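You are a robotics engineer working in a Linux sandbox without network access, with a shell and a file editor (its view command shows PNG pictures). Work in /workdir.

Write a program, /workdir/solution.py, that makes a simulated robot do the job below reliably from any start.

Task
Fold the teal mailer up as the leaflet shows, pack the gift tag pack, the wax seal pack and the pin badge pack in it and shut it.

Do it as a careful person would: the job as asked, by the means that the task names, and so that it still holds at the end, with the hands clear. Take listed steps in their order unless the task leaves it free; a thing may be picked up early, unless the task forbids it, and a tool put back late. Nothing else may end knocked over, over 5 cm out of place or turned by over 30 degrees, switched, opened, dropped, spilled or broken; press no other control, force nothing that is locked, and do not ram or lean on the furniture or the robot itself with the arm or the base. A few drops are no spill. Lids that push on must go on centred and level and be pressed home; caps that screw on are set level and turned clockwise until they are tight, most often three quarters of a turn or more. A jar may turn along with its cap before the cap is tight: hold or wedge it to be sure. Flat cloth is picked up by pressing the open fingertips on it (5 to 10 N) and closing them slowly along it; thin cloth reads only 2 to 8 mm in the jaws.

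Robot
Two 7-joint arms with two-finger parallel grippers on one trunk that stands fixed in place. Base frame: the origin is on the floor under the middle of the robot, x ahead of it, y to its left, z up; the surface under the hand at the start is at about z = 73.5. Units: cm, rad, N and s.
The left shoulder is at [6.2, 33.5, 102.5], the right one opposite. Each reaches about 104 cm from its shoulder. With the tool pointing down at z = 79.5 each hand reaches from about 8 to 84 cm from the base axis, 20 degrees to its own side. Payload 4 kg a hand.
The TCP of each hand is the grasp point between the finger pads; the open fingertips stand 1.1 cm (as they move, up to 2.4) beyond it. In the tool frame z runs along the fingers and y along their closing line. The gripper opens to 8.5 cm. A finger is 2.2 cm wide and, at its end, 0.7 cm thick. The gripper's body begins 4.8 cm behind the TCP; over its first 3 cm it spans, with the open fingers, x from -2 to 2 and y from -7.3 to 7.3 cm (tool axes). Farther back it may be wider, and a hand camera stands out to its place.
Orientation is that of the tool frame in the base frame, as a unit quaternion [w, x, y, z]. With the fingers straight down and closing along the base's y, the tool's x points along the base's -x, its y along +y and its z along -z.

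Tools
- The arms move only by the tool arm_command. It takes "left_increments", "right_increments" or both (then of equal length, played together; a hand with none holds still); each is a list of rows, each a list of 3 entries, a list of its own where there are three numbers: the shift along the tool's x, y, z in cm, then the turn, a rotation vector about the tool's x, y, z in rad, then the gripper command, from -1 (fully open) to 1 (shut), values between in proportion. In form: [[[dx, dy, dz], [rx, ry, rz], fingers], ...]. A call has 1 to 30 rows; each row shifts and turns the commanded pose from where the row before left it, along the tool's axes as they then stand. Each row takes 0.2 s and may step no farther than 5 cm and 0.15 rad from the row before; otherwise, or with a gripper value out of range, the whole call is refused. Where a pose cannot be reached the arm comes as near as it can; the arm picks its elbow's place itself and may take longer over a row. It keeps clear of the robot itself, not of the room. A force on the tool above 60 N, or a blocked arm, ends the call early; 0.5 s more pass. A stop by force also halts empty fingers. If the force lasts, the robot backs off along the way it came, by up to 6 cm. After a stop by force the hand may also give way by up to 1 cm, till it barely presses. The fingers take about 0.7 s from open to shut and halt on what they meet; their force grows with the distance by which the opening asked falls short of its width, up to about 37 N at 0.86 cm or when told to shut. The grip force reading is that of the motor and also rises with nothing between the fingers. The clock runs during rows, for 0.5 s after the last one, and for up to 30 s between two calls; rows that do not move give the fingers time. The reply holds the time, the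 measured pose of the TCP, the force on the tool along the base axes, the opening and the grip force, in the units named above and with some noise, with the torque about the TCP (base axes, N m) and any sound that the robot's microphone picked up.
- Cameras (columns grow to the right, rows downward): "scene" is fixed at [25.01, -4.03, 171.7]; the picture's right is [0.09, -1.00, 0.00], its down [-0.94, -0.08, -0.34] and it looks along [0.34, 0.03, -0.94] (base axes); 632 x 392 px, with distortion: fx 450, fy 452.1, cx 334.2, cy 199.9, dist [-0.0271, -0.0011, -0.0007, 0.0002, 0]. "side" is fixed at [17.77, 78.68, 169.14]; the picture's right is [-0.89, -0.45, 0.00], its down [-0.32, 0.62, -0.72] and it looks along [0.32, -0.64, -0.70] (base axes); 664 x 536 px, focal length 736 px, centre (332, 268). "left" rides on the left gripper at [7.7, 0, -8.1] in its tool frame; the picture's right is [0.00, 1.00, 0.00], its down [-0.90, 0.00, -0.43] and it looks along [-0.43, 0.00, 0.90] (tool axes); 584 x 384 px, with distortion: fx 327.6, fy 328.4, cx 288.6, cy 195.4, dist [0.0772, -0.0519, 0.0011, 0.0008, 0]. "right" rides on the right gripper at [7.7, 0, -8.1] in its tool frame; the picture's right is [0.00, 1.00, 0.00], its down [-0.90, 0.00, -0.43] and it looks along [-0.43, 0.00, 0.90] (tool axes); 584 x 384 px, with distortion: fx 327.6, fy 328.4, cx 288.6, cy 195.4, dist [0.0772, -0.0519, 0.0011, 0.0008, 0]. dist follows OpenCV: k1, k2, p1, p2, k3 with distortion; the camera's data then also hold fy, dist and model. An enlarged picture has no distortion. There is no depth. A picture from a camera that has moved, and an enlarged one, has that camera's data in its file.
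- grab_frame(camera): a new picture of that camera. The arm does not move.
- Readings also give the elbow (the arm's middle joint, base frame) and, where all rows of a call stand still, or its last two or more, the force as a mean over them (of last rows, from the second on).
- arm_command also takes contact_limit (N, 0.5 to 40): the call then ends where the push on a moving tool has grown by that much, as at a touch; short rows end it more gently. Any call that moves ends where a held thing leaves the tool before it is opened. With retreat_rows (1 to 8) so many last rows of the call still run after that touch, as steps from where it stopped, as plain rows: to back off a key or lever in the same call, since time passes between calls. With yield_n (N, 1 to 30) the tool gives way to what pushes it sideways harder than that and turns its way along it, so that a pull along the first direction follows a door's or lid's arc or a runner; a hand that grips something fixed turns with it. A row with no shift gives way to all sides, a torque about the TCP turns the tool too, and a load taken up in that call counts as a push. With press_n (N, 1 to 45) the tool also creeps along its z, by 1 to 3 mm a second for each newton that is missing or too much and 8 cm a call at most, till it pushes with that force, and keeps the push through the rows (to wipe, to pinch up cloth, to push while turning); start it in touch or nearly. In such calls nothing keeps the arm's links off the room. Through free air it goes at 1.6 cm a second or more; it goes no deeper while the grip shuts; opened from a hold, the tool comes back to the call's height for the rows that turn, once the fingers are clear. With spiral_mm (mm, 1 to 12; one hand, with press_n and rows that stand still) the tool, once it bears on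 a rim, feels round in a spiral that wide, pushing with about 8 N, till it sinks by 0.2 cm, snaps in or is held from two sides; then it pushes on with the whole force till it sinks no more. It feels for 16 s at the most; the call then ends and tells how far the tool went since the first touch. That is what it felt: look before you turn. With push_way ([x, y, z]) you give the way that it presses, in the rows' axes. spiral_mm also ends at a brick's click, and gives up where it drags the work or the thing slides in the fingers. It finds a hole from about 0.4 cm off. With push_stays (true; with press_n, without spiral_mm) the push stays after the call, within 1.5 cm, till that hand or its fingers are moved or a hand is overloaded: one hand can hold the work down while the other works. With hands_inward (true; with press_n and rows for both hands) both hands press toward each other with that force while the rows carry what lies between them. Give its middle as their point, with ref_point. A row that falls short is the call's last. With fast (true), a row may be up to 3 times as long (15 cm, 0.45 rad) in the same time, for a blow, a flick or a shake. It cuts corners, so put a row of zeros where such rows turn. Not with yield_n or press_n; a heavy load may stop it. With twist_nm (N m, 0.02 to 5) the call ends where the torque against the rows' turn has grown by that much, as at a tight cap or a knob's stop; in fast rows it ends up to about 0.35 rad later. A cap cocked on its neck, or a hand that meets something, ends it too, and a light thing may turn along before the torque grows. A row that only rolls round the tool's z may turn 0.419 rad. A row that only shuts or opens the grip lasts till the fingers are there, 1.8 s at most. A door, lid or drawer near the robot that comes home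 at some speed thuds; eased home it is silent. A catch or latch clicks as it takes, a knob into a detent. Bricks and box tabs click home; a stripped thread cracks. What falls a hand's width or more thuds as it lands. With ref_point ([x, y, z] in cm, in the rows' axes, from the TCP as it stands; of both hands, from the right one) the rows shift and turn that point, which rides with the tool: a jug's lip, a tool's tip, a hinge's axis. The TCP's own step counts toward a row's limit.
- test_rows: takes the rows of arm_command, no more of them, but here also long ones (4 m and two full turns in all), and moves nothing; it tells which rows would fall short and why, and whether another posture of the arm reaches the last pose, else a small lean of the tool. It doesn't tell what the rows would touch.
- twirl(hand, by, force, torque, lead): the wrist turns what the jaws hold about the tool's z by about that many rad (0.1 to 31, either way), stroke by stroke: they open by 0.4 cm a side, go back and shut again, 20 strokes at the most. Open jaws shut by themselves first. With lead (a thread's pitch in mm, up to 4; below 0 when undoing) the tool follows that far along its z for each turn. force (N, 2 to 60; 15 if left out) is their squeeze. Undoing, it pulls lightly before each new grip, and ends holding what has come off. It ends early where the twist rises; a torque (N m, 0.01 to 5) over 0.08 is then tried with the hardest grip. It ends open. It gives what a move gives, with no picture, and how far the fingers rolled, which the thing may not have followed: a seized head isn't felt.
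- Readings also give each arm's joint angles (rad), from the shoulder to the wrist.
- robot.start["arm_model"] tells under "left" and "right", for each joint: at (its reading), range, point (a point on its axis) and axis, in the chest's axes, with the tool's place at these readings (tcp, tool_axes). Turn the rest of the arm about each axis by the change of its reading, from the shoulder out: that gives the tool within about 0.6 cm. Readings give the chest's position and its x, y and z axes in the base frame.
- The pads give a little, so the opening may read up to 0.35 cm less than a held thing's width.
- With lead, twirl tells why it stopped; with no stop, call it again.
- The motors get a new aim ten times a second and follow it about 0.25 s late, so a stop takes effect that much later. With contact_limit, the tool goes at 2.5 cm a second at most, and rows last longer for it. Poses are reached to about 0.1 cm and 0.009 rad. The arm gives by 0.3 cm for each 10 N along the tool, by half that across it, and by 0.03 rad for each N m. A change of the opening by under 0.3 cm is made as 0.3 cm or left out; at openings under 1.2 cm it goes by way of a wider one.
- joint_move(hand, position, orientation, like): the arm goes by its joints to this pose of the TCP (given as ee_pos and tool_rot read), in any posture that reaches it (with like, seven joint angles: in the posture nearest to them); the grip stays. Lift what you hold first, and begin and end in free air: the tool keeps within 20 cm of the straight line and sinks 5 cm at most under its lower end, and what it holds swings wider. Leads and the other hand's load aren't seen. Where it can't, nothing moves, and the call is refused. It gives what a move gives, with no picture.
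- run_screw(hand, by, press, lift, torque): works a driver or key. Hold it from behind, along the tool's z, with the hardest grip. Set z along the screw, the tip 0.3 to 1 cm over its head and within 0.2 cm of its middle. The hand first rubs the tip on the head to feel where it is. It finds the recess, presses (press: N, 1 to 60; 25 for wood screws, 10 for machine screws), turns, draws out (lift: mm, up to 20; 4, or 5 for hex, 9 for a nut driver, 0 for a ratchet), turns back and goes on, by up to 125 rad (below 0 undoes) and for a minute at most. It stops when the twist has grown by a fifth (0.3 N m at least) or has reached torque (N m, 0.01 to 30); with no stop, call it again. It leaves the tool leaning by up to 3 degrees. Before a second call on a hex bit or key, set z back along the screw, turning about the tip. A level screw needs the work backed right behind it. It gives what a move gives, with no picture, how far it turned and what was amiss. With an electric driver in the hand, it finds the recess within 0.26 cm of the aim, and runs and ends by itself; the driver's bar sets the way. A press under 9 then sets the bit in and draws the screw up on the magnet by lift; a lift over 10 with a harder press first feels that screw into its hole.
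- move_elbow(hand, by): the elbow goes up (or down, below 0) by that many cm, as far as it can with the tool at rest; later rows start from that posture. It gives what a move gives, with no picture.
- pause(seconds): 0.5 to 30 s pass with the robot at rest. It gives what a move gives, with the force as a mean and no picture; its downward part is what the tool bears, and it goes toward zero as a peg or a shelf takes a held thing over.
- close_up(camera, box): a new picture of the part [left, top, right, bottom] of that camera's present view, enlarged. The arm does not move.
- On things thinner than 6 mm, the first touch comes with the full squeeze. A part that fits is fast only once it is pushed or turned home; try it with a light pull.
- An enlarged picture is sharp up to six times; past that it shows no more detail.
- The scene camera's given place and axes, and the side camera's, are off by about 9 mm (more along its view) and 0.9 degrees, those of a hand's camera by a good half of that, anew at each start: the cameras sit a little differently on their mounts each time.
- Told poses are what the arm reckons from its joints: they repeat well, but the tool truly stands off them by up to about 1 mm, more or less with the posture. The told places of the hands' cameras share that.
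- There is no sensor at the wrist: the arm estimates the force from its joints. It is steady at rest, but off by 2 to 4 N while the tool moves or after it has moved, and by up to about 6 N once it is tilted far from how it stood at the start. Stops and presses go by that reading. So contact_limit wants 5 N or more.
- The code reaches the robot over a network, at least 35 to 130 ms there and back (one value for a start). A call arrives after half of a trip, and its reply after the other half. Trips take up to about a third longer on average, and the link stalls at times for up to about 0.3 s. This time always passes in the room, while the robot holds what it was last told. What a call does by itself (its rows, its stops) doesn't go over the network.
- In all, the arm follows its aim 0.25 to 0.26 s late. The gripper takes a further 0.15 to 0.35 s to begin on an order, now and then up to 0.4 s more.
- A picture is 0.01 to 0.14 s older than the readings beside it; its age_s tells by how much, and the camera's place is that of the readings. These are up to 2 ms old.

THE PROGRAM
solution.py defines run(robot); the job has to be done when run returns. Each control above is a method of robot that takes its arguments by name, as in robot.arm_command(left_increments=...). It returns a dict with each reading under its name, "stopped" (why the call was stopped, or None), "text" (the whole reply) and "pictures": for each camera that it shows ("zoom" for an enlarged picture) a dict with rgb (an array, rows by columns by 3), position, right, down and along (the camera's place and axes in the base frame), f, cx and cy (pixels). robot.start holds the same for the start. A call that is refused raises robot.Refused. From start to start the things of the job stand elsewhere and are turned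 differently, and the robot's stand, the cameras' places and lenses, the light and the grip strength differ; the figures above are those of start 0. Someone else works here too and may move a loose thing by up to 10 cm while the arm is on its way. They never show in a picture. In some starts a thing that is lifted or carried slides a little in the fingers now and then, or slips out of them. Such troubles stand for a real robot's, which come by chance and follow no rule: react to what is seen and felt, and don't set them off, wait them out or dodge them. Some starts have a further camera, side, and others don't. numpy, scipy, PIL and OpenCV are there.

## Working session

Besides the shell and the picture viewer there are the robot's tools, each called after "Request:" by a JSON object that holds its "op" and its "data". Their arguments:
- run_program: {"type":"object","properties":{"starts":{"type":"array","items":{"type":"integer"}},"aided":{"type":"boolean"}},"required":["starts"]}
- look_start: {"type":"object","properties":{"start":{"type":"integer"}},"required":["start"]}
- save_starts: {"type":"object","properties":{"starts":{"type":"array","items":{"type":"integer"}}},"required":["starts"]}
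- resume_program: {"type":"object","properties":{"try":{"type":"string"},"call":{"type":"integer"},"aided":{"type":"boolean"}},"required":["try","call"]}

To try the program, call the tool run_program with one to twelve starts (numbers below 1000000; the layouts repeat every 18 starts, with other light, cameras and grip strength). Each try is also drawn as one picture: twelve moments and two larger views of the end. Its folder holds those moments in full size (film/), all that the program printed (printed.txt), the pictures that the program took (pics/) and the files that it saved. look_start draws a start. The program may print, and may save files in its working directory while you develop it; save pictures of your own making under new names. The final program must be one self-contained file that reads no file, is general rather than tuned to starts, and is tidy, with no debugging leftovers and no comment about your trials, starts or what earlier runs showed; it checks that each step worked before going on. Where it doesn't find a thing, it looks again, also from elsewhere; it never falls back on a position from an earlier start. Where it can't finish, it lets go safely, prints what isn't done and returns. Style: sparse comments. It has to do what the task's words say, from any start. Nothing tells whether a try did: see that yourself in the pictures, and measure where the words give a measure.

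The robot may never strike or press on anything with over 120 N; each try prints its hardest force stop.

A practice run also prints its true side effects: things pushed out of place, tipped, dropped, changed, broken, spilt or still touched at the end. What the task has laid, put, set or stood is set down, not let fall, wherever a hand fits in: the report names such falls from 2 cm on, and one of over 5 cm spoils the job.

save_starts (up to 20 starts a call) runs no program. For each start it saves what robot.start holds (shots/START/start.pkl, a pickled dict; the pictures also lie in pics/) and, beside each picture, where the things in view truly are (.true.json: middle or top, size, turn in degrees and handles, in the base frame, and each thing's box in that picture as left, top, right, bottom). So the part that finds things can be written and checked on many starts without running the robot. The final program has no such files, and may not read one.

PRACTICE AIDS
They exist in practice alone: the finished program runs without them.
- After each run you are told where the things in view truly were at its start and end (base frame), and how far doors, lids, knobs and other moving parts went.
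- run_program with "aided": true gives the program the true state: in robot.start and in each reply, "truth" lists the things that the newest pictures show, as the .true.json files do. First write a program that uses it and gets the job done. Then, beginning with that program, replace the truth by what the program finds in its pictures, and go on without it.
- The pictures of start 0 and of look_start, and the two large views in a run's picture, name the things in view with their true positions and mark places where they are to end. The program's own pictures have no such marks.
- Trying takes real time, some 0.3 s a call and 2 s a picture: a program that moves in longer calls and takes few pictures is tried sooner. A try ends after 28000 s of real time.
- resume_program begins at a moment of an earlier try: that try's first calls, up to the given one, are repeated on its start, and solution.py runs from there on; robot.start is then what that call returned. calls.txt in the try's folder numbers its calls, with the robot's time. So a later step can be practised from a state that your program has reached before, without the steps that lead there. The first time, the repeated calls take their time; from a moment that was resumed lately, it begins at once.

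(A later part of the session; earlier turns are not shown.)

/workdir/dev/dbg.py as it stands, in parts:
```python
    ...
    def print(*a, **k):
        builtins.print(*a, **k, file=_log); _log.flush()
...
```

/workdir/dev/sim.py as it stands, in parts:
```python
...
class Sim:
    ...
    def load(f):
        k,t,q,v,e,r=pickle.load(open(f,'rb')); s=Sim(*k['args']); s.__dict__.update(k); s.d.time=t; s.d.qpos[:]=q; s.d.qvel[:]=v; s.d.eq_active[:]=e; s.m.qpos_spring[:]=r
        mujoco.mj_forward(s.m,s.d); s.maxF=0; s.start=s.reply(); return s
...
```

```bash
cd /workdir; cat runs/016_start9/solution.py | sed -n '/^BACK, FRONT/,$p'; echo ------; cat dev/loc.py dev/t3.py; echo -----; cat dev/sim.py
```

```text
BACK, FRONT = 1, -1
def wallpt(k, th, h, y, out=0):
    return A([k * (5.9 + h * cos(th) + out * sin(th)), y, 0.15 + h * sin(th) - out * cos(th)])
def flank(s, deg):
    return lean(s * deg, 0, [0, -s, 1])
def down(B, M): return (B.M @ M).T.dot(-EZ).tolist()
def press(H, B, s, at, M, w=0, n=15):
    H.go({s: [B(A(at) + [0, 0, 3], M, w), B(A(at) + [0, 0, .15], M, w)]}, 4)
    H.go({s: [H.here(s)] * 3}, press_n=n, push_stays=True, push_way=down(B, M))
def front_wall(H, B):
    R = H.robot; ML = lean(22); MR = lean(0, 25); y = -4.5
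    H.go({LEFT: [B([3, 7.5, 12], ML)], RIGHT: [B([-14.5, y, 12], MR)]}, 4.5); show(H, 'air', HAND)
    press(H, B, LEFT, [3, 7.5, 0.55], ML, n=30)
    def P(th, h, up): return B(wallpt(FRONT, th, h, y, 0.15) + MR @ A([1.1, 0, up]), MR)
    W = [B([-14.5, y, -3], MR), B([-12.0, y, -3.6], MR)] + [P(th, 6.1, 2.4) for th in (0, 15, 30, 45, 60)]
    W += [P(75, 4.2, -.1), P(90, 4.4, -.1), P(105, 4.6, -.1), P(122, 4.9, 0), P(138, 5.2, 0)]
    H.go({RIGHT: W}); snap(R, 'scene'); show(H, 'over', HAND)
    for n in (12, 25, 45):
        H.go({RIGHT: [H.here(RIGHT)] * 6}, press_n=n, push_way=(B.M @ MR).T.dot(B.M @ unit([.15, 0, -1])).tolist()); show(H, f'n{n}', [RIGHT])
    snap(R, 'scene', 'pressed')
    H.go({RIGHT: [P(120, 4.4, 0), P(90, 4.4, -.1), P(65, 4.4, -.1), B([-14, -10, 14], MR)]}); show(H, 'rest', HAND)
def pinch_front(H, B, s, th):
    M = lean(s * 15, 0, [0, -s, 0]); M = turn(EY, th - 90) @ M
    at = wallpt(FRONT, th, 3.2, s * 5)
    H.go({s: [H.here(s, [0, 0, 10]), B(at + [0, 0, 12], M, 4)]}, 4.5)
    H.go({s: [B(at - M[:, 2] * 4, M, 4), B(at, M, 4), B(at, M, 0)] + [B(at, M, 0)] * 3}); show(H, 'pinch', [s])
    return at, M
def side_wall(H, B):
    R = H.robot; s = RIGHT; snap(R, 'scene'); B = truebox(R); th = R.th['front wall']['now']
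    at, M = pinch_front(H, B, -s, th)
    def rolled(a):
        T = turn(EX, s * a); o = A([0, -s * 9.33, 0]); return B(o + T @ (at - o), T @ M, 0)
    def TA(y, z, tilt, w):
        M = lean(s * tilt); return B(A([0, s * y, z]) + M[:, 1] * s * w / 2, M, w)
    def AB(a, c):
        d = A(a) - c; return TA(*a, np.degrees(np.arctan2(d[1], -d[0])), np.hypot(*d))
    MF = flank(s, 58)
    def K(y, z): return B([0, s * y, z], MF, 0)
    H.go({-s: [rolled(4), rolled(10)], s: [B([0, s * 22, 15], lean(s * 25, 0, [-.6, -s, 0])), K(26, 6)]}, 4); snap(R, 'scene', 'rolled'); show(H, 'rolled', HAND)
    H.go({s: [K(24, 1.3), K(15, 1.3)]})
    H.go({-s: [rolled(0)], s: [K(14.6, 1.6)]}); show(H, 'hooked', HAND)
    H.go({s: [K(9.33 + 5 * cos(a) + .7, 5 * sin(a) - .7) for a in (45, 60, 75, 90, 100)]}); show(H, 'pre', HAND)
    H.go({s: [K(14, 3), K(22, 5), B([0, s * 24, 10], lean(s * 35, 0, [-1, -s * .8, 0]), 3), TA(22, 7, 30, 6)]}, 4); show(H, 'rest', HAND)
    W = [TA(9.33 + r * cos(a) + 1.2, r * sin(a), 30, w) for a, r, w in ((35, 11, 8.4), (50, 10.4, 8.4), (65, 10.2, 8.4), (80, 10., 8.4), (95, 9.8, 8.4), (110, 9.8, 8.4))]
    H.go({s: W}); snap(R, 'scene', 'up'); show(H, 'up', HAND)
    for a, c in (((6,8.3),(12.9,3.8)),((5.2,7),(10.6,3.4)),((5.2,5.6),(9.8,3.2)),((5.8,4.2),(9.55,3)),((6.9,3.2),(9.5,2.9)),((7.9,2.9),(9.5,2.9)),((8.3,2.9),(9.48,2.9)),((8.65,2.9),(9.35,2.9))):
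        H.go({s: [AB(a, c)] * 2}, 1.5); show(H, str(a), [s])
    snap(R, 'right', 'shut_r')
    H.go({s: [TA(7.5, 3.2, 0, 3)] * 4}); snap(R, 'scene', 'open'); show(H, 'open', HAND)
def run(robot):
    R = Tap(robot); H = Hands(R); B = truebox(R)
    front_wall(H, B); side_wall(H, B)
------
import sys,time,os; sys.path.insert(0,'/workdir/dev'); os.chdir('/tmp')
from sim import Sim
SIM=1
def load(*fs):
    for f in fs: exec(compile(open(f'/workdir/dev/{f}.py').read(),f,'exec'),globals())
load('core','dbg')
exec(open('/workdir/dev/loc.py').read()); load('f1','e')
s=Sim((49,-4,0),edge=41.5); s.film(.1); run(s); print(s.arms(),s.maxF); s.save('/tmp/b.pkl')
s.sheet('/workdir/v/a.png',n=20,cols=5,t0=32,t1=64,views=((-25,25,45),),at=(0,6,4),f=600,size=(260,210))
-----
"""My own stand-in for the robot and the mailer, for designing motions."""
import numpy as np, mujoco, cv2, copy, pickle
from scipy.spatial.transform import Rotation as Rot
A=np.array
Z0=73.5
def mir(p): return [(x,-y) for x,y in p]
def fx(p): return [(-x,y) for x,y in p]
EAR=[(6.22,9.0),(6.22,14.0),(6.6,14.4),(10.4,14.4),(11.7,12.0),(11.92,9.0)]
WING=[(12.4,8.2),(12.45,9.0),(12.85,10.0),(13.55,11.0),(14.7,12.0),(16.15,13.0),(17.1,13.55),(20.85,13.55),(22.8,8.2)]
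def rect(x0,x1,y0,y1): return [(x0,y0),(x1,y0),(x1,y1),(x0,y1)]
PAN={'base':(None,None,None,[rect(-5.9,5.9,-9.33,9.33)],0)}
PAN['front wall']=('base',(-5.9,0),(0,1,0),[rect(-12.12,-5.9,-9,9)],18)
PAN['back wall']=('base',(5.9,0),(0,-1,0),[rect(5.9,12.21,-9,9)],18)
PAN['lid']=('back wall',(12.21,0),(0,-1,0),[rect(12.21,23.5,-8.2,8.2)],16.4)
t=[(23.5,7.72),(26.8,7.72),(28,7.4),(28.8,6.6),(29.1,5.4)]
PAN['tuck flap']=('lid',(23.5,0),(0,-1,0),[t+mir(t)[::-1]],15.4)
for n,s in(('left',1),('right',-1)):
    m=(lambda p:p) if s>0 else mir
    ax=(s,0,0)
    PAN[n+' front ear']=('front wall',(-9.12,9*s),ax,[m(fx(EAR))],5.7)
    PAN[n+' back ear']=('back wall',(9.12,9*s),ax,[m(EAR)],5.7)
    PAN[n+' lid wing']=('lid',(17.77,8.2*s),ax,[m(WING)],10.4)
    PAN[n+' outer wall']=('base',(0,9.33*s),ax,[m([(-5.85,9.33),(-6,10),(-6,15.62),(6,15.62),(6,10),(5.85,9.33)])],11.8)
    PAN[n+' wall top']=(n+' outer wall',(0,15.62*s),ax,[m(rect(-5.58,5.58,15.62,16.31))],11.2)
    PAN[n+' inner wall']=(n+' wall top',(0,16.31*s),ax,[m([(-5.55,16.31),(-5.28,22.27),(5.28,22.27),(5.55,16.31)])],11.2)
PACKS={'gift tag pack':(8.8,5.2),'wax seal pack':(7,4.8),'pin badge pack':(7.8,4.4)}
def V(a): return ' '.join(f'{x/100:.6f}' for x in np.ravel(a))
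def build(box,packs,mu_f,mu_c,mu_t,kk,edge):
    meshes=[]
    def mesh(pts):
        meshes.append(f'<mesh name="m{len(meshes)}" vertex="{V(pts)}"/>'); return f'm{len(meshes)-1}'
    def body(n):
        par,piv,ax,polys,L=PAN[n]; piv=A(piv or (0,0))
        if par is None:
            s=f'<body name="{n}" pos="{V([box[0],box[1],Z0+.15])}" euler="0 0 {np.radians(box[2])}"><freejoint name="base"/>'
        else:
            pp=A(PAN[par][1] or (0,0)); k=kk*L*0.573
            s=f'<body name="{n}" pos="{V([*(piv-pp),0])}"><joint name="{n}" axis="{ax[0]} {ax[1]} 0" range="-2.0 2.97" stiffness="{k}" damping="{k*0.02}" armature="2e-5" frictionloss="{k*0.02}" solreflimit="0.004 1"/>'
        for p in polys:
            q=A(p)-piv; pts=[(x,y,z) for x,y in q for z in(-.15,.15)]
            s+=f'<geom type="mesh" mesh="{mesh(pts)}" density="170" friction="{mu_c}" rgba=".25 .6 .58 1"/>'
        if 'inner' in n:
            sg=1 if 'left' in n else -1
            s+=f'<site name="{n}" pos="{V([0,sg*6.1,0])}"/>'
            for x in(-3,3): s+=f'<geom type="box" pos="{V([x,sg*6.03,0])}" size="{V([1.05,.09,.15])}" density="170" friction="{mu_c}" rgba="1 1 1 1"/>'
        if par is None:
            for nn,sg in(('left',1),('right',-1)): s+=f'<site name="{nn} slot" pos="{V([0,sg*8.64,.19])}"/>'
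        for c in PAN:
            if PAN[c][0]==n: s+=body(c)
        return s+'</body>'
    def hand(h):
        G='class="g"'
        s=f'<body name="{h}" pos="0 {1 if h=="left" else -1} 2" gravcomp="1"><freejoint name="{h}"/><inertial pos="0 0 0" mass="2" diaginertia=".02 .02 .02"/>'
        s+=f'<geom {G} type="mesh" mesh="{mesh([(x,y*k,z) for x in(-1.25,1.25) for k in(1,-1) for y,z in((1.5,-4.9),(4.3,-8.3),(3.75,-10.5))])}"/>'
        s+=f'<geom {G} type="cylinder" pos="{V([0,0,-12.6])}" size="{V([3.75,2.6])}"/>'
        s+=f'<geom {G} type="cylinder" pos="{V([0,0,-24])}" size="{V([4.3,9])}" rgba=".8 .8 .8 1"/>'
        s+=f'<geom {G} type="box" pos="{V([5.3,0,-16.5])}" size="{V([2.2,4.6,1.8])}" rgba=".8 .8 .8 1"/>'
        s+=f'<geom {G} type="box" pos="{V([-4.3,0,-10.4])}" size="{V([1.2,1.8,2.1])}"/>'
        s+=f'<geom {G} type="box" pos="{V([8.5,0,-9.8])}" euler="0 -0.445 0" size="{V([1.8,1.8,1.7])}"/>'
        for i in(0,1):
            f=f'{h}{i}'; I='<inertial pos="0 0 0" mass=".01" diaginertia="1e-5 1e-5 1e-5"/>'
            def cap(a,b,w,r):
                d=A(b)-a; n=A([-d[1],d[0]])/np.linalg.norm(d); e=d/np.linalg.norm(d)
                P=[A(a)+r*n,A(a)-r*n,A(b)+r*n,A(b)-r*n,A(a)-.8*r*e+.5*r*n,A(a)-.8*r*e-.5*r*n,A(b)+.8*r*e+.5*r*n,A(b)+.8*r*e-.5*r*n]
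                return f'<geom {G} type="mesh" mesh="{mesh([(x,*p) for p in P for x in(-w,w)])}"/>'
            s+=f'<body euler="0 0 {i*np.pi}" gravcomp="1"><body name="{f}s" pos="{V([0,1.32,-7.77])}" gravcomp="1"><joint name="{f}s" class="f"/>{I}{cap((0,0),(3.7,4.4),1.7,.6)}'
            s+=f'<body name="{f}f" pos="{V([0,3.7,4.4])}" gravcomp="1"><joint name="{f}f" class="f"/>{I}'
            pad=[(x*k,y,z) for k in(1,-1) for y in(-.75,-.1) for x,z in((1.1,.7),(1.1,4.1),(.98,4.36),(.72,4.47))]
            s+=f'<geom {G} name="{f}pad" type="mesh" mesh="{mesh(pad)}" friction="{mu_f}" rgba=".55 .55 .55 1"/>'
            fo=[(x,y,z) for x in(-.7,.7) for y,z in((-.1,3.82),(.3,3.82),(.52,3.35),(2.35,-.4),(2.2,-1.1),(1.6,-1.2),(-.5,-.2),(-.5,.4))]
            s+=f'<geom {G} type="mesh" mesh="{mesh(fo)}"/></body></body>'
            s+=f'<body name="{f}d" pos="{V([0,3.06,-8.37])}" gravcomp="1"><joint name="{f}d" class="f"/>{I}{cap((0,0),(3.15,-.41),.5,.6)}{cap((3.15,-.41),(3.76,4.35),1.3,.55)}</body></body>'
        return s+'</body>'
    wb=body('base')+hand('left')+hand('right')
    col={'g':'.95 .5 .7','w':'.8 .15 .15','p':'.9 .8 .1'}
    for n,(x,y,a) in packs.items():
        wb+=f'<body name="{n}" pos="{V([x,y,Z0+.8])}" euler="0 0 {np.radians(a)}"><freejoint name="{n}"/><geom type="box" size="{V([PACKS[n][0]/2,PACKS[n][1]/2,.8])}" mass=".03" friction="{mu_c}" rgba="{col[n[0]]} 1"/></body>'
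    eq=''.join(f'<joint joint1="{h}{i}{k}" joint2="{h}0s" polycoef="0 {c} 0 0 0" solref=".004 1" solimp=".99 .999 .001"/>' for h in('left','right') for i,k,c in((0,'f',-1),(0,'d',1),(1,'s',1),(1,'f',-1),(1,'d',1)))
    eq+=''.join(f'<connect name="{n} latch" site1="{n} inner wall" site2="{n} slot" active="false" solref=".01 1"/>' for n in('left','right'))
    return f'''<mujoco><compiler angle="radian"/><option timestep="0.002" integrator="implicitfast" cone="elliptic" impratio="10" noslip_iterations="4"><flag multiccd="enable"/></option>
<default><geom solref="0.004 1" solimp=".98 .995 .001" contype="1" conaffinity="7"/><default class="g"><geom priority="1" friction=".6" rgba=".2 .2 .2 1" contype="2" conaffinity="1" mass="0"/></default><default class="f"><joint axis="1 0 0" armature=".002" damping=".02"/></default></default>
<asset>{''.join(meshes)}</asset><worldbody><geom name="table" type="box" pos="{edge/100+.5} 0 {Z0/100-.015}" size=".5 .8 .015" friction="{mu_t}" rgba=".87 .73 .5 1"/>{wb}</worldbody><equality>{eq}</equality></mujoco>'''
def w2q(w): return np.arctan2(3.7,4.4)-np.arcsin(np.clip((3.7-(8.54-w)/2)/5.749,-1,1))
def q2w(q): return 8.54-2*(3.7-5.749*np.sin(np.arctan2(3.7,4.4)-q))
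H=('left','right')
class Refused(Exception): pass
class Sim:
    Refused=Refused
    def __init__(s,box=(54,0,0),packs={},mu_f=1.,mu_c=.4,mu_t=.3,kk=.017,edge=30.,frac=.58,seed=0,err=0.):
        s.args=(box,packs,mu_f,mu_c,mu_t,kk,edge)
        s.m=m=mujoco.MjModel.from_xml_string(build(*s.args)); s.d=d=mujoco.MjData(m); s.frac=frac
        s.rng=np.random.default_rng(seed); s.off={h:s.rng.normal(0,err,3) for h in H}
        s.J=[n for n in PAN if PAN[n][0]]; s.ja=A([m.joint(n).qposadr[0] for n in s.J])
        s.lo=np.zeros(len(s.J)); s.peak=np.zeros(len(s.J))
        s.cmd={};s.aim={};s.w={};s.wa={};s.F={};s.stay={h:None for h in H}; s.hist=[]; s.maxF=0; s.frames=[]; s.every=None; s.sounds=[]; s.trace=[]
        for h,y in(('left',20),('right',-25)):
            s.cmd[h]=[A([50.,y,103]),np.diag([-1.,1,-1])]; s.aim[h]=copy.deepcopy(s.cmd[h]); s.w[h]=s.wa[h]=8.5; s.F[h]=np.zeros(3)
            a=m.joint(h).qposadr[0]; d.qpos[a:a+7]=[*s.cmd[h][0]/100,0,0,1,0]
        s.wq={h:[8.5]*12 for h in H}
        s.ix={h:(m.body(h).id,m.joint(h).qposadr[0],m.joint(h).dofadr[0],m.joint(h+'0s').qposadr[0],m.joint(h+'0s').dofadr[0]) for h in H}
        mujoco.mj_forward(m,d); s.tick(5); s.start=s.reply()
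    def pose(s,h):
        b=s.ix[h][0]; return s.d.xpos[b]*100-s.off[h],s.d.xmat[b].reshape(3,3).copy()
    def tick(s,n=1):
        m,d=s.m,s.d
        for _ in range(n):   # 20 ms
            tq={}
            for h in H:
                c,a=s.cmd[h],s.aim[h]
                if s.stay[h]: s.creep(h,*s.stay[h])
                a[0]=a[0]+(c[0]-a[0])*.14; a[1]=a[1]@Rot.from_rotvec(Rot.from_matrix(a[1].T@c[1]).as_rotvec()*.14).as_matrix()
                s.wq[h].append(s.w[h]); w=s.wq[h].pop(0); s.wa[h]+=np.clip(w-s.wa[h],-.25,.25)
                q=np.zeros(4); mujoco.mju_mat2Quat(q,a[1].ravel()); tq[h]=((a[0]+s.off[h])/100,q,w2q(s.wa[h]-(.3 if s.wa[h]<.05 else 0)),np.clip(q2w(d.qpos[s.ix[h][3]])-w,0,.86))
            e=np.zeros(3)
            for k in range(10):
                for h in H:
                    b,qa,da,ga,gd=s.ix[h]; p,q,g,short=tq[h]
                    dp=p-d.qpos[qa:qa+3]; z=s.aim[h][1][:,2]
                    F=5500*dp-2200*z*(z@dp); d.qfrc_applied[da:da+3]=F-170*d.qvel[da:da+3]
                    mujoco.mju_subQuat(e,q,d.qpos[qa+3:qa+7]); d.qfrc_applied[da+3:da+6]=33*e-1.4*d.qvel[da+3:da+6]
                    lim=(18+22*short)*.11
                    d.qfrc_applied[gd]=min(max(200*(g-d.qpos[ga])-1.5*d.qvel[gd],-lim),lim)
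                mujoco.mj_step(m,d)
            mujoco.mj_rnePostConstraint(m,d)
            for h in H:
                b=s.ix[h][0]; f=d.cfrc_ext[b:b+9,3:].sum(0); s.F[h]+=(f-s.F[h])*.3; s.maxF=max(s.maxF,np.linalg.norm(s.F[h]))
            q=d.qpos[s.ja]; r=m.qpos_spring[s.ja]; y=np.radians(14.5)
            s.peak=np.maximum(s.peak,q)
            s.lo=np.minimum(s.lo,q); up=s.frac*(q-y); r=np.where(q-r>y,np.maximum(r,np.minimum(up,q-y)),r)
            top=s.frac*np.maximum(s.peak-y,0); r=np.where(r-q>y,np.minimum(r,np.maximum(top-s.frac*(top-q-y),q+y)),r)
            m.qpos_spring[s.ja]=r
            for n in H:
                i=m.equality(n+' latch').id
                if not d.eq_active[i]:
                    v=d.body('base').xmat.reshape(3,3).T@(d.site(n+' inner wall').xpos-d.site(n+' slot').xpos)*100
                    if abs(v[1])<.15 and v[2]<.1: d.eq_active[i]=1; s.sounds.append('click')
            if s.every and d.time>=s.nxt: s.nxt=d.time+s.every; s.frames.append((d.time,d.qpos.copy()))
            if round(d.time*50)%10==0: s.trace.append((d.time,{h:(*s.pose(h),s.width(h)) for h in H}))
    def film(s,every): s.every=every; s.nxt=0; s.frames=[]
    def creep(s,h,n,way):
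        s.cmd[h][0]=s.cmd[h][0]+way*np.clip((n+s.F[h]@way)*.15,-2,2)*.02
    def width(s,h): return q2w(s.d.qpos[s.ix[h][3]])
    def ang(s): return {n:round(float(np.degrees(s.d.qpos[a])),1) for n,a in zip(s.J,s.ja)}
    def truth(s):
        out=[]
        for n in ['base']+list(s.args[1]):
            b=s.d.body(n); M=b.xmat.reshape(3,3); yaw=np.degrees(np.arctan2(M[1,0],M[0,0]))
            out.append(dict(name='teal mailer' if n=='base' else n,centre=np.round(b.xpos*100,1).tolist(),yaw=round(yaw-(90 if n=='base' else 0),0),tilt=round(np.degrees(np.arccos(min(M[2,2],1))))))
        for n,a in s.ang().items(): out.append(dict(name='teal mailer '+n,now=a,pivot=np.round(s.d.body(n).xpos*100,1).tolist()))
        return out
    def reply(s,stopped=None):
        r=dict(stopped=stopped,t=round(s.d.time,1),pictures={},truth=s.truth(),text=' '.join(s.sounds)); s.sounds=[]
        for h in H:
            p,M=s.pose(h); q=Rot.from_matrix(M).as_quat()
            r.update({h+'_ee_pos':np.round(p,2).tolist(),h+'_tool_rot':[q[3],*q[:3]],h+'_force':np.round(s.F[h],1).tolist(),h+'_width':round(max(s.width(h),0),2),h+'_gripper_force':0})
        return r
    def arm_command(s,left_increments=None,right_increments=None,contact_limit=None,press_n=None,push_stays=False,push_way=None,**k):
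        R={h:r for h,r in zip(H,(left_increments,right_increments)) if r}; n=len(next(iter(R.values())))
        assert n<=30 and all(len(r)==n for r in R.values())
        for h,rows in R.items():
            s.stay[h]=None
            for r in rows:
                if np.linalg.norm(r[0])>5.001 or (np.linalg.norm(r[1])>.1501 and (np.hypot(*r[1][:2])>1e-4 or abs(r[1][2])>.419)): raise Refused(f'row too long {r}')
        F0={h:s.F[h].copy() for h in R}; way={h:s.cmd[h][1]@A(push_way or [0,0,1.]) for h in R}; stop=None
        for i in range(n):
            N=10 if not contact_limit else int(max(10,max(np.linalg.norm(R[h][i][0]) for h in R)/2.5*50))
            st={h:(s.cmd[h][1]@A(R[h][i][0])/N,Rot.from_rotvec(A(R[h][i][1])/N).as_matrix()) for h in R}
            for h in R: s.w[h]=(1-R[h][i][2])*4.25
            for j in range(N):
                for h in R:
                    s.cmd[h]=[s.cmd[h][0]+st[h][0],s.cmd[h][1]@st[h][1]]
                    if press_n: s.creep(h,press_n,way[h])
                s.tick()
                for h in R:
                    if np.linalg.norm(s.F[h])>60: stop='force above 60 N'
                    if contact_limit and np.linalg.norm(s.F[h]-F0[h])>contact_limit: stop='the force on the tool changed by as much as was asked'
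                if stop: break
            if stop:
                for h in R: s.cmd[h]=list(s.pose(h))
                break
        if press_n and not stop:
            for h in R: s.stay[h]=(press_n,way[h])
        s.tick(25)
        if not push_stays:
            for h in R: s.stay[h]=None
        r=s.reply(stop); s.tick(4); return r
    def joint_move(s,hand,position,orientation,like=None):
        p0,M0=s.cmd[hand]; q=orientation; M=Rot.from_quat([*q[1:],q[0]]).as_matrix(); rv=Rot.from_matrix(M0.T@M).as_rotvec(); s.stay[hand]=None
        for f in np.linspace(0,1,100): s.cmd[hand]=[p0+(A(position)-p0)*f,M0@Rot.from_rotvec(rv*f).as_matrix()]; s.tick()
        s.tick(25); return s.reply()
    def pause(s,seconds): s.tick(int(seconds*50)); return s.reply()
    def grab_frame(s,camera): return dict(pictures={camera:dict(rgb=np.zeros((4,4,3),'u1'))},truth=s.truth())
    def close_up(s,camera,box): return s.grab_frame('zoom')
    def arms(s,t0=0):
        from arm import Arm
        ar=s.__dict__.setdefault('_ar',{h:Arm(h) for h in H}); worst={h:[0,0,9,0,0] for h in H}; dmin=(99,0)
        for t,P in s.trace:
            L={}
            for h in H:
                e,a,w,J=ar[h].to(*P[h][:2]); q=ar[h].q; W=worst[h]; L[h]=J[3],J[5],P[h][0]-P[h][1][:,2]*8
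                if t<t0: continue
                if e+a/5>W[0]: W[0:2]=e+a/5,t
                W[2]=min(W[2],q[5]); W[3]=max(W[3],abs(q[6])); W[4]=max(W[4],q[3])
            f=np.linspace(0,1,8)[:,None]; X={h:np.vstack([L[h][i]+f*(L[h][i+1]-L[h][i]) for i in(0,1)]) for h in H}
            if t>=t0: dmin=min(dmin,(np.linalg.norm(X['left'][:,None]-X['right'],axis=2).min(),t))
        s.trace=[]
        return ' '.join(f'{h[0]}: short {w[0]:.1f}@{w[1]:.1f} q6min {w[2]:.2f} q7max {w[3]:.2f} q4max {w[4]:.2f};' for h,w in worst.items())+f' arm gap {dmin[0]:.1f}@{dmin[1]:.1f}'
    def save(s,f):
        d=s.d; pickle.dump(({k:v for k,v in s.__dict__.items() if k not in('m','d','frames')},d.time,d.qpos.copy(),d.qvel.copy(),d.eq_active.copy(),s.m.qpos_spring.copy()),open(f,'wb'))
    @staticmethod
    def load(f):
        k,t,q,v,e,r=pickle.load(open(f,'rb')); s=Sim(*k['args']); s.__dict__.update(k); s.d.time=t; s.d.qpos[:]=q; s.d.qvel[:]=v; s.d.eq_active[:]=e; s.m.qpos_spring[:]=r
        mujoco.mj_forward(s.m,s.d); s.maxF=0; s.start=s.reply(); return s
    def faces(s):
        if hasattr(s,'_fc'): return s._fc
        from scipy.spatial import ConvexHull
        m=s.m; out=[]
        for g in range(1,m.ngeom):
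            z=m.geom_size[g]
            if m.geom_type[g]==7: i=m.geom_dataid[g]; v=m.mesh_vert[m.mesh_vertadr[i]:m.mesh_vertadr[i]+m.mesh_vertnum[i]].astype(float)
            elif m.geom_type[g]==6: v=A([(a,b,c) for a in(-1,1) for b in(-1,1) for c in(-1,1)])*z
            else: v=A([(z[0]*np.cos(a),z[0]*np.sin(a),c*z[1]) for a in np.arange(12)*np.pi/6 for c in(-1,1)])
            h=ConvexHull(v); fs=[]
            for e in np.unique(np.round(h.equations,4),axis=0):
                P=v[abs(v@e[:3]+e[3])<1.2e-4]
                if len(P)>2: fs.append((e[:3],P))
            out.append((g,fs))
        s._fc=out; return out
    def render(s,eye,at,f=700,size=(400,300),qpos=None,up=(0,0,1)):
        m=s.m; d=s.d
        if qpos is not None: d=mujoco.MjData(m); d.qpos[:]=qpos; mujoco.mj_kinematics(m,d)
        eye=A(eye,float); z=A(at)-eye; z/=np.linalg.norm(z); x=np.cross(z,up); x/=np.linalg.norm(x); C=A([x,np.cross(z,x),z]); W,Hh=size
        im=np.zeros((Hh,W,3),'u1'); im[:]=(222,190,135); zb=np.zeros((Hh,W),'f4'); L=A([-.35,.45,.82])
        e=s.args[6]; a,b=[((A([e,y,Z0])-eye)@C.T) for y in(-30,30)]
        if min(a[2],b[2])>1: cv2.line(im,*[tuple(np.round(v[:2]/v[2]*f+(W/2,Hh/2)).astype(int).tolist()) for v in(a,b)],(90,60,30))
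        for g,fs in s.faces():
            M=d.geom_xmat[g].reshape(3,3); o=d.geom_xpos[g]*100
            for n,P in fs:
                nw=M@n; Q=(P@M.T*100+o-eye)@C.T; nc=C@nw; k=nc@Q[0]
                if k>=0 or Q[:,2].min()<1: continue
                uv=Q[:,:2]/Q[:,2:]*f+(W/2,Hh/2); a=np.maximum(np.floor(uv.min(0)).astype(int),0); b=np.minimum(np.ceil(uv.max(0)).astype(int)+1,size)
                if (b<=a).any(): continue
                mk=np.zeros((b[1]-a[1],b[0]-a[0]),'u1'); hull=cv2.convexHull(np.round((uv-a)*16).astype('i4'))
                cv2.fillConvexPoly(mk,hull,2,8,4); cv2.polylines(mk,[hull],True,1,1,8,4)
                iz=(nc[0]*(np.arange(a[0],b[0])-W/2)[None]/f+nc[1]*(np.arange(a[1],b[1])-Hh/2)[:,None]/f+nc[2])/k
                iz=np.clip(iz,1/Q[:,2].max(),1/Q[:,2].min()); Zb=zb[a[1]:b[1],a[0]:b[0]]; w=(mk>0)&(iz>Zb); Zb[w]=iz[w]
                c=m.geom_rgba[g,:3]*255*(.72+.38*(nw@L)); im[a[1]:b[1],a[0]:b[0]][w]=np.clip(c[None]*np.where(mk[w]==1,.65,1)[:,None],0,255)
        return im
    def sheet(s,name,views=((-45,-25,35),),n=12,cols=4,t0=0,t1=1e9,f=620,at=(0,0,6),size=(400,300)):
        fr=[x for x in s.frames if t0<=x[0]<=t1]; fr=[fr[i] for i in np.unique(np.linspace(0,len(fr)-1,n).astype(int))]; ims=[]
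        b=s.args[0]; M=Rot.from_euler('z',b[2],degrees=True).as_matrix(); o=A([b[0],b[1],Z0])
        for t,q in fr:
            for v in views:
                im=s.render(o+M@(A(v)+at),o+M@A(at),f,size,q); cv2.putText(im,f'{t:.1f}',(3,14),0,.5,(200,0,0)); ims.append(im)
        while len(ims)%cols: ims.append(ims[0]*0)
        cv2.imwrite(name,np.vstack([np.hstack(ims[i:i+cols]) for i in range(0,len(ims),cols)])[...,::-1])
```

View /workdir/start0/pics/000_scene.png

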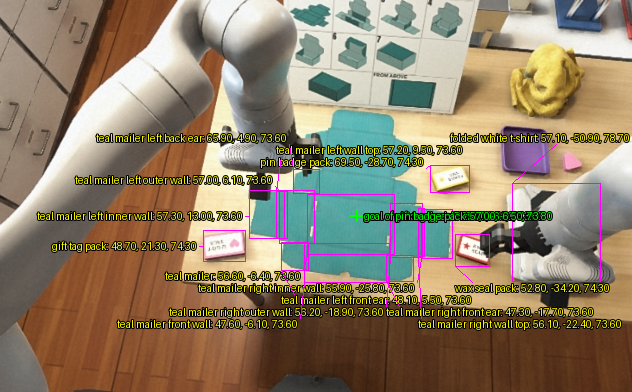

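```bash
cd /workdir; cat dev/rect.py; cat L; cat mont.py; python3 - <<'E'
import json,glob,pickle
import numpy as np
for i in range(18):
    T={}
    for f in glob.glob(f'shots/{i}/pics/*.true.json'):
        j=json.load(open(f)); j=j if isinstance(j,list) else j.get('things',j)
        for t in j: T[t['name']]=t
    if i==0: print(list(T)); print(T['gift tag pack']); print(T['folded white t-shirt'])
    o=f'{i:2d} '
    for n in ('teal mailer','gift tag pack','wax seal pack','pin badge pack','folded white t-shirt'):
        t=T.get(n); 
        if t: c=t.get('centre') or t.get('top'); o+=f"{n[:4]}({c[0]:.0f},{c[1]:.0f},{t.get('yaw',0):.0f}) "
    print(o, list(pickle.load(open(f'shots/{i}/start.pkl','rb'))['pictures']))
E
```

```text
import pickle,numpy as np,cv2,sys
A=np.array
def proj(c,P):
    d=P-A(c['position']); x=d@A(c['right']); y=d@A(c['down']); z=d@A(c['along']); x=x/z; y=y/z
    if c.get('dist') is not None:
        k1,k2,p1,p2,k3=c['dist']; r=x*x+y*y; g=1+k1*r+k2*r*r+k3*r**3
        x,y=x*g+2*p1*x*y+p2*(r+2*x*x),y*g+p1*(r+2*y*y)+2*p2*x*y
    return x*c['f']+c['cx'],y*c.get('fy',c['f'])+c['cy']
def rect(c,x0=20,x1=105,y0=-60,y1=45,s=3.1,z=73.5):
    X,Y=np.meshgrid(np.arange(x1,x0,-1/s),np.arange(y1,y0,-1/s),indexing='ij')
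    u,v=proj(c,np.stack([X,Y,X*0+z],-1)); im=cv2.remap(c['rgb'],u.astype('f4'),v.astype('f4'),cv2.INTER_LINEAR)
    for x in range(30,x1,10): cv2.line(im,(0,int((x1-x)*s)),(8,int((x1-x)*s)),(255,255,0)); cv2.putText(im,str(x),(9,int((x1-x)*s)+3),0,.3,(255,255,0))
    for y in range(-50,y1,10): cv2.line(im,(int((y1-y)*s),0),(int((y1-y)*s),8 if y else 25),(255,255,0))
    return im
if __name__=='__main__':
    ims=[]
    for i in range(18):
        s=pickle.load(open(f'shots/{i}/start.pkl','rb')); c=s['pictures']['scene']
        if i==0: print({k:v for k,v in c.items() if k!='rgb'})
        im=rect(c); cv2.putText(im,str(i),(40,30),0,.7,(255,0,0),2); ims.append(im)
    cv2.imwrite('v/m0.png',np.vstack([np.hstack(ims[i:i+6]) for i in (0,6,12)])[...,::-1])
#!/bin/bash
date; d=$(ls -d /workdir/runs/*/ | tail -1); echo $d; cat $d/log.txt
import sys
from PIL import Image, ImageDraw
# usage: mont.py out cols width files...
out,cols,w=sys.argv[1],int(sys.argv[2]),int(sys.argv[3])
fs=sys.argv[4:]
ims=[]
for f in fs:
    im=Image.open(f.rstrip('@')).convert('RGB')
    if f.endswith('@'): im=im.rotate(180)
    im=im.resize((w,int(im.height*w/im.width)),Image.LANCZOS)
    ImageDraw.Draw(im).text((3,3),f.split('/')[-1],fill=(255,255,0),stroke_width=1,stroke_fill=(0,0,0))
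    ims.append(im)
h=max(i.height for i in ims)
W=Image.new('RGB',(w*cols,h*((len(ims)+cols-1)//cols)))
for i,im in enumerate(ims): W.paste(im,((i%cols)*w,(i//cols)*h))
W.save(out)
['teal mailer', 'gift tag pack', 'teal mailer inside', 'wax seal pack', 'pin badge pack', 'teal mailer left outer wall', 'teal mailer left wall top', 'teal mailer right inner wall', 'teal mailer left front ear', 'teal mailer right front ear', 'teal mailer left inner wall', 'teal mailer right wall top', 'folded white t-shirt', 'teal mailer left back ear', 'teal mailer right outer wall', 'teal mailer front wall']
{'name': 'gift tag pack', 'centre': [48.7, 21.3, 74.3], 'size': [8.8, 5.2, 1.6], 'yaw': 104.0, 'tilt': 0, 'foot_top_z': [73.5, 75.1], 'box': [367, 26, 454, 96]}
{'name': 'folded white t-shirt', 'centre': [57.1, -50.9, 78.7], 'size': [18.9, 22.9, 2.1], 'yaw': -90.0, 'tilt': 0, 'foot_top_z': [77.7, 79.7]}
 0 teal(57,-6,-92) gift(49,21,104) wax (53,-34,-104) pin (70,-29,-68) fold(57,-51,-90)  ['scene', 'right', 'left', 'side']
 1 teal(61,3,-65) gift(55,30,140) wax (49,-22,86) pin (71,-25,167)  ['scene', 'right', 'left', 'side']
 2 teal(57,-8,-55) gift(49,18,3) wax (65,-34,-38) pin (76,-34,96) fold(57,-56,-90)  ['scene', 'right', 'left', 'side']
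 3 teal(55,-1,-91) gift(46,23,98) wax (45,-24,81) pin (76,-23,86) fold(57,-46,-90)  ['scene', 'right', 'left', 'side']
 4 teal(57,5,-106) gift(64,37,115) wax (63,-18,123) pin (88,-16,68) fold(63,-36,-91)  ['scene', 'right', 'left', 'side']
 5 teal(54,1,-115) gift(50,28,-156) wax (65,-25,179) pin (81,-25,-20)  ['scene', 'right', 'left', 'side']
 6 teal(56,4,-84) gift(66,27,-81) wax (65,-24,-29) pin (78,-14,-56) fold(62,-41,-90)  ['scene', 'right', 'left', 'side']
 7 teal(55,-12,-77) gift(54,20,126) wax (46,-33,98) pin (78,-27,-29) fold(58,-51,-91)  ['scene', 'right', 'left', 'side']
 8 teal(45,-3,-85) gift(40,25,-15) wax (62,-23,89) pin (74,-19,100) fold(52,-46,-90)  ['scene', 'right', 'left', 'side']
 9 teal(49,-8,-95) gift(74,13,45) wax (62,-32,172) pin (78,-27,72) fold(58,-51,-91)  ['scene', 'right', 'left', 'side']
10 teal(50,-4,-86) gift(41,25,108) wax (39,-29,-120) pin (73,-28,-76) fold(53,-51,-91)  ['scene', 'right', 'left', 'side']
11 teal(57,-0,-96) gift(60,30,119) wax (79,-29,44) pin (78,-20,12)  ['scene', 'right', 'left', 'side']
12 teal(59,-0,-110) gift(78,26,-11) wax (65,-28,-43) pin (79,-24,23) fold(62,-46,-90)  ['scene', 'right', 'left', 'side']
13 teal(60,1,-80) gift(55,30,107) wax (54,-26,43) pin (83,-14,178)  ['scene', 'right', 'left', 'side']
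14 teal(52,3,-110) gift(47,30,125) wax (51,-28,60) pin (76,-22,-52) fold(58,-46,-91)  ['scene', 'right', 'left', 'side']
15 teal(46,-2,-93) gift(47,29,88) wax (76,-17,-59) pin (56,-24,-46) fold(52,-41,-90)  ['scene', 'right', 'left', 'side']
16 teal(60,4,-105) gift(52,28,-34) wax (58,-24,-32) pin (67,-24,88) fold(62,-46,-90)  ['scene', 'right', 'left', 'side']
17 teal(61,-2,-57) gift(66,24,128) wax (54,-35,-10) pin (78,-32,47) fold(62,-51,-90)  ['scene', 'right', 'left', 'side']
```

```bash
cd /workdir; python3 dev/rect.py; python3 -c "
from PIL import Image
im=Image.open('v/m0.png'); print(im.size)"
```

```text
{'position': array([ 25.01,  -4.03, 171.7 ]), 'right': array([ 0.0855, -0.9963,  0.    ]), 'down': array([-0.9367, -0.0804, -0.3408]), 'along': array([ 0.3396,  0.0291, -0.9401]), 'f': 450.0, 'cx': 334.2, 'cy': 199.9, 'fy': 452.1, 'dist': array([-0.0271, -0.0011, -0.0007,  0.0002,  0.    ]), 'model': 'radial', 'age_s': 0.092}
(1956, 792)
```

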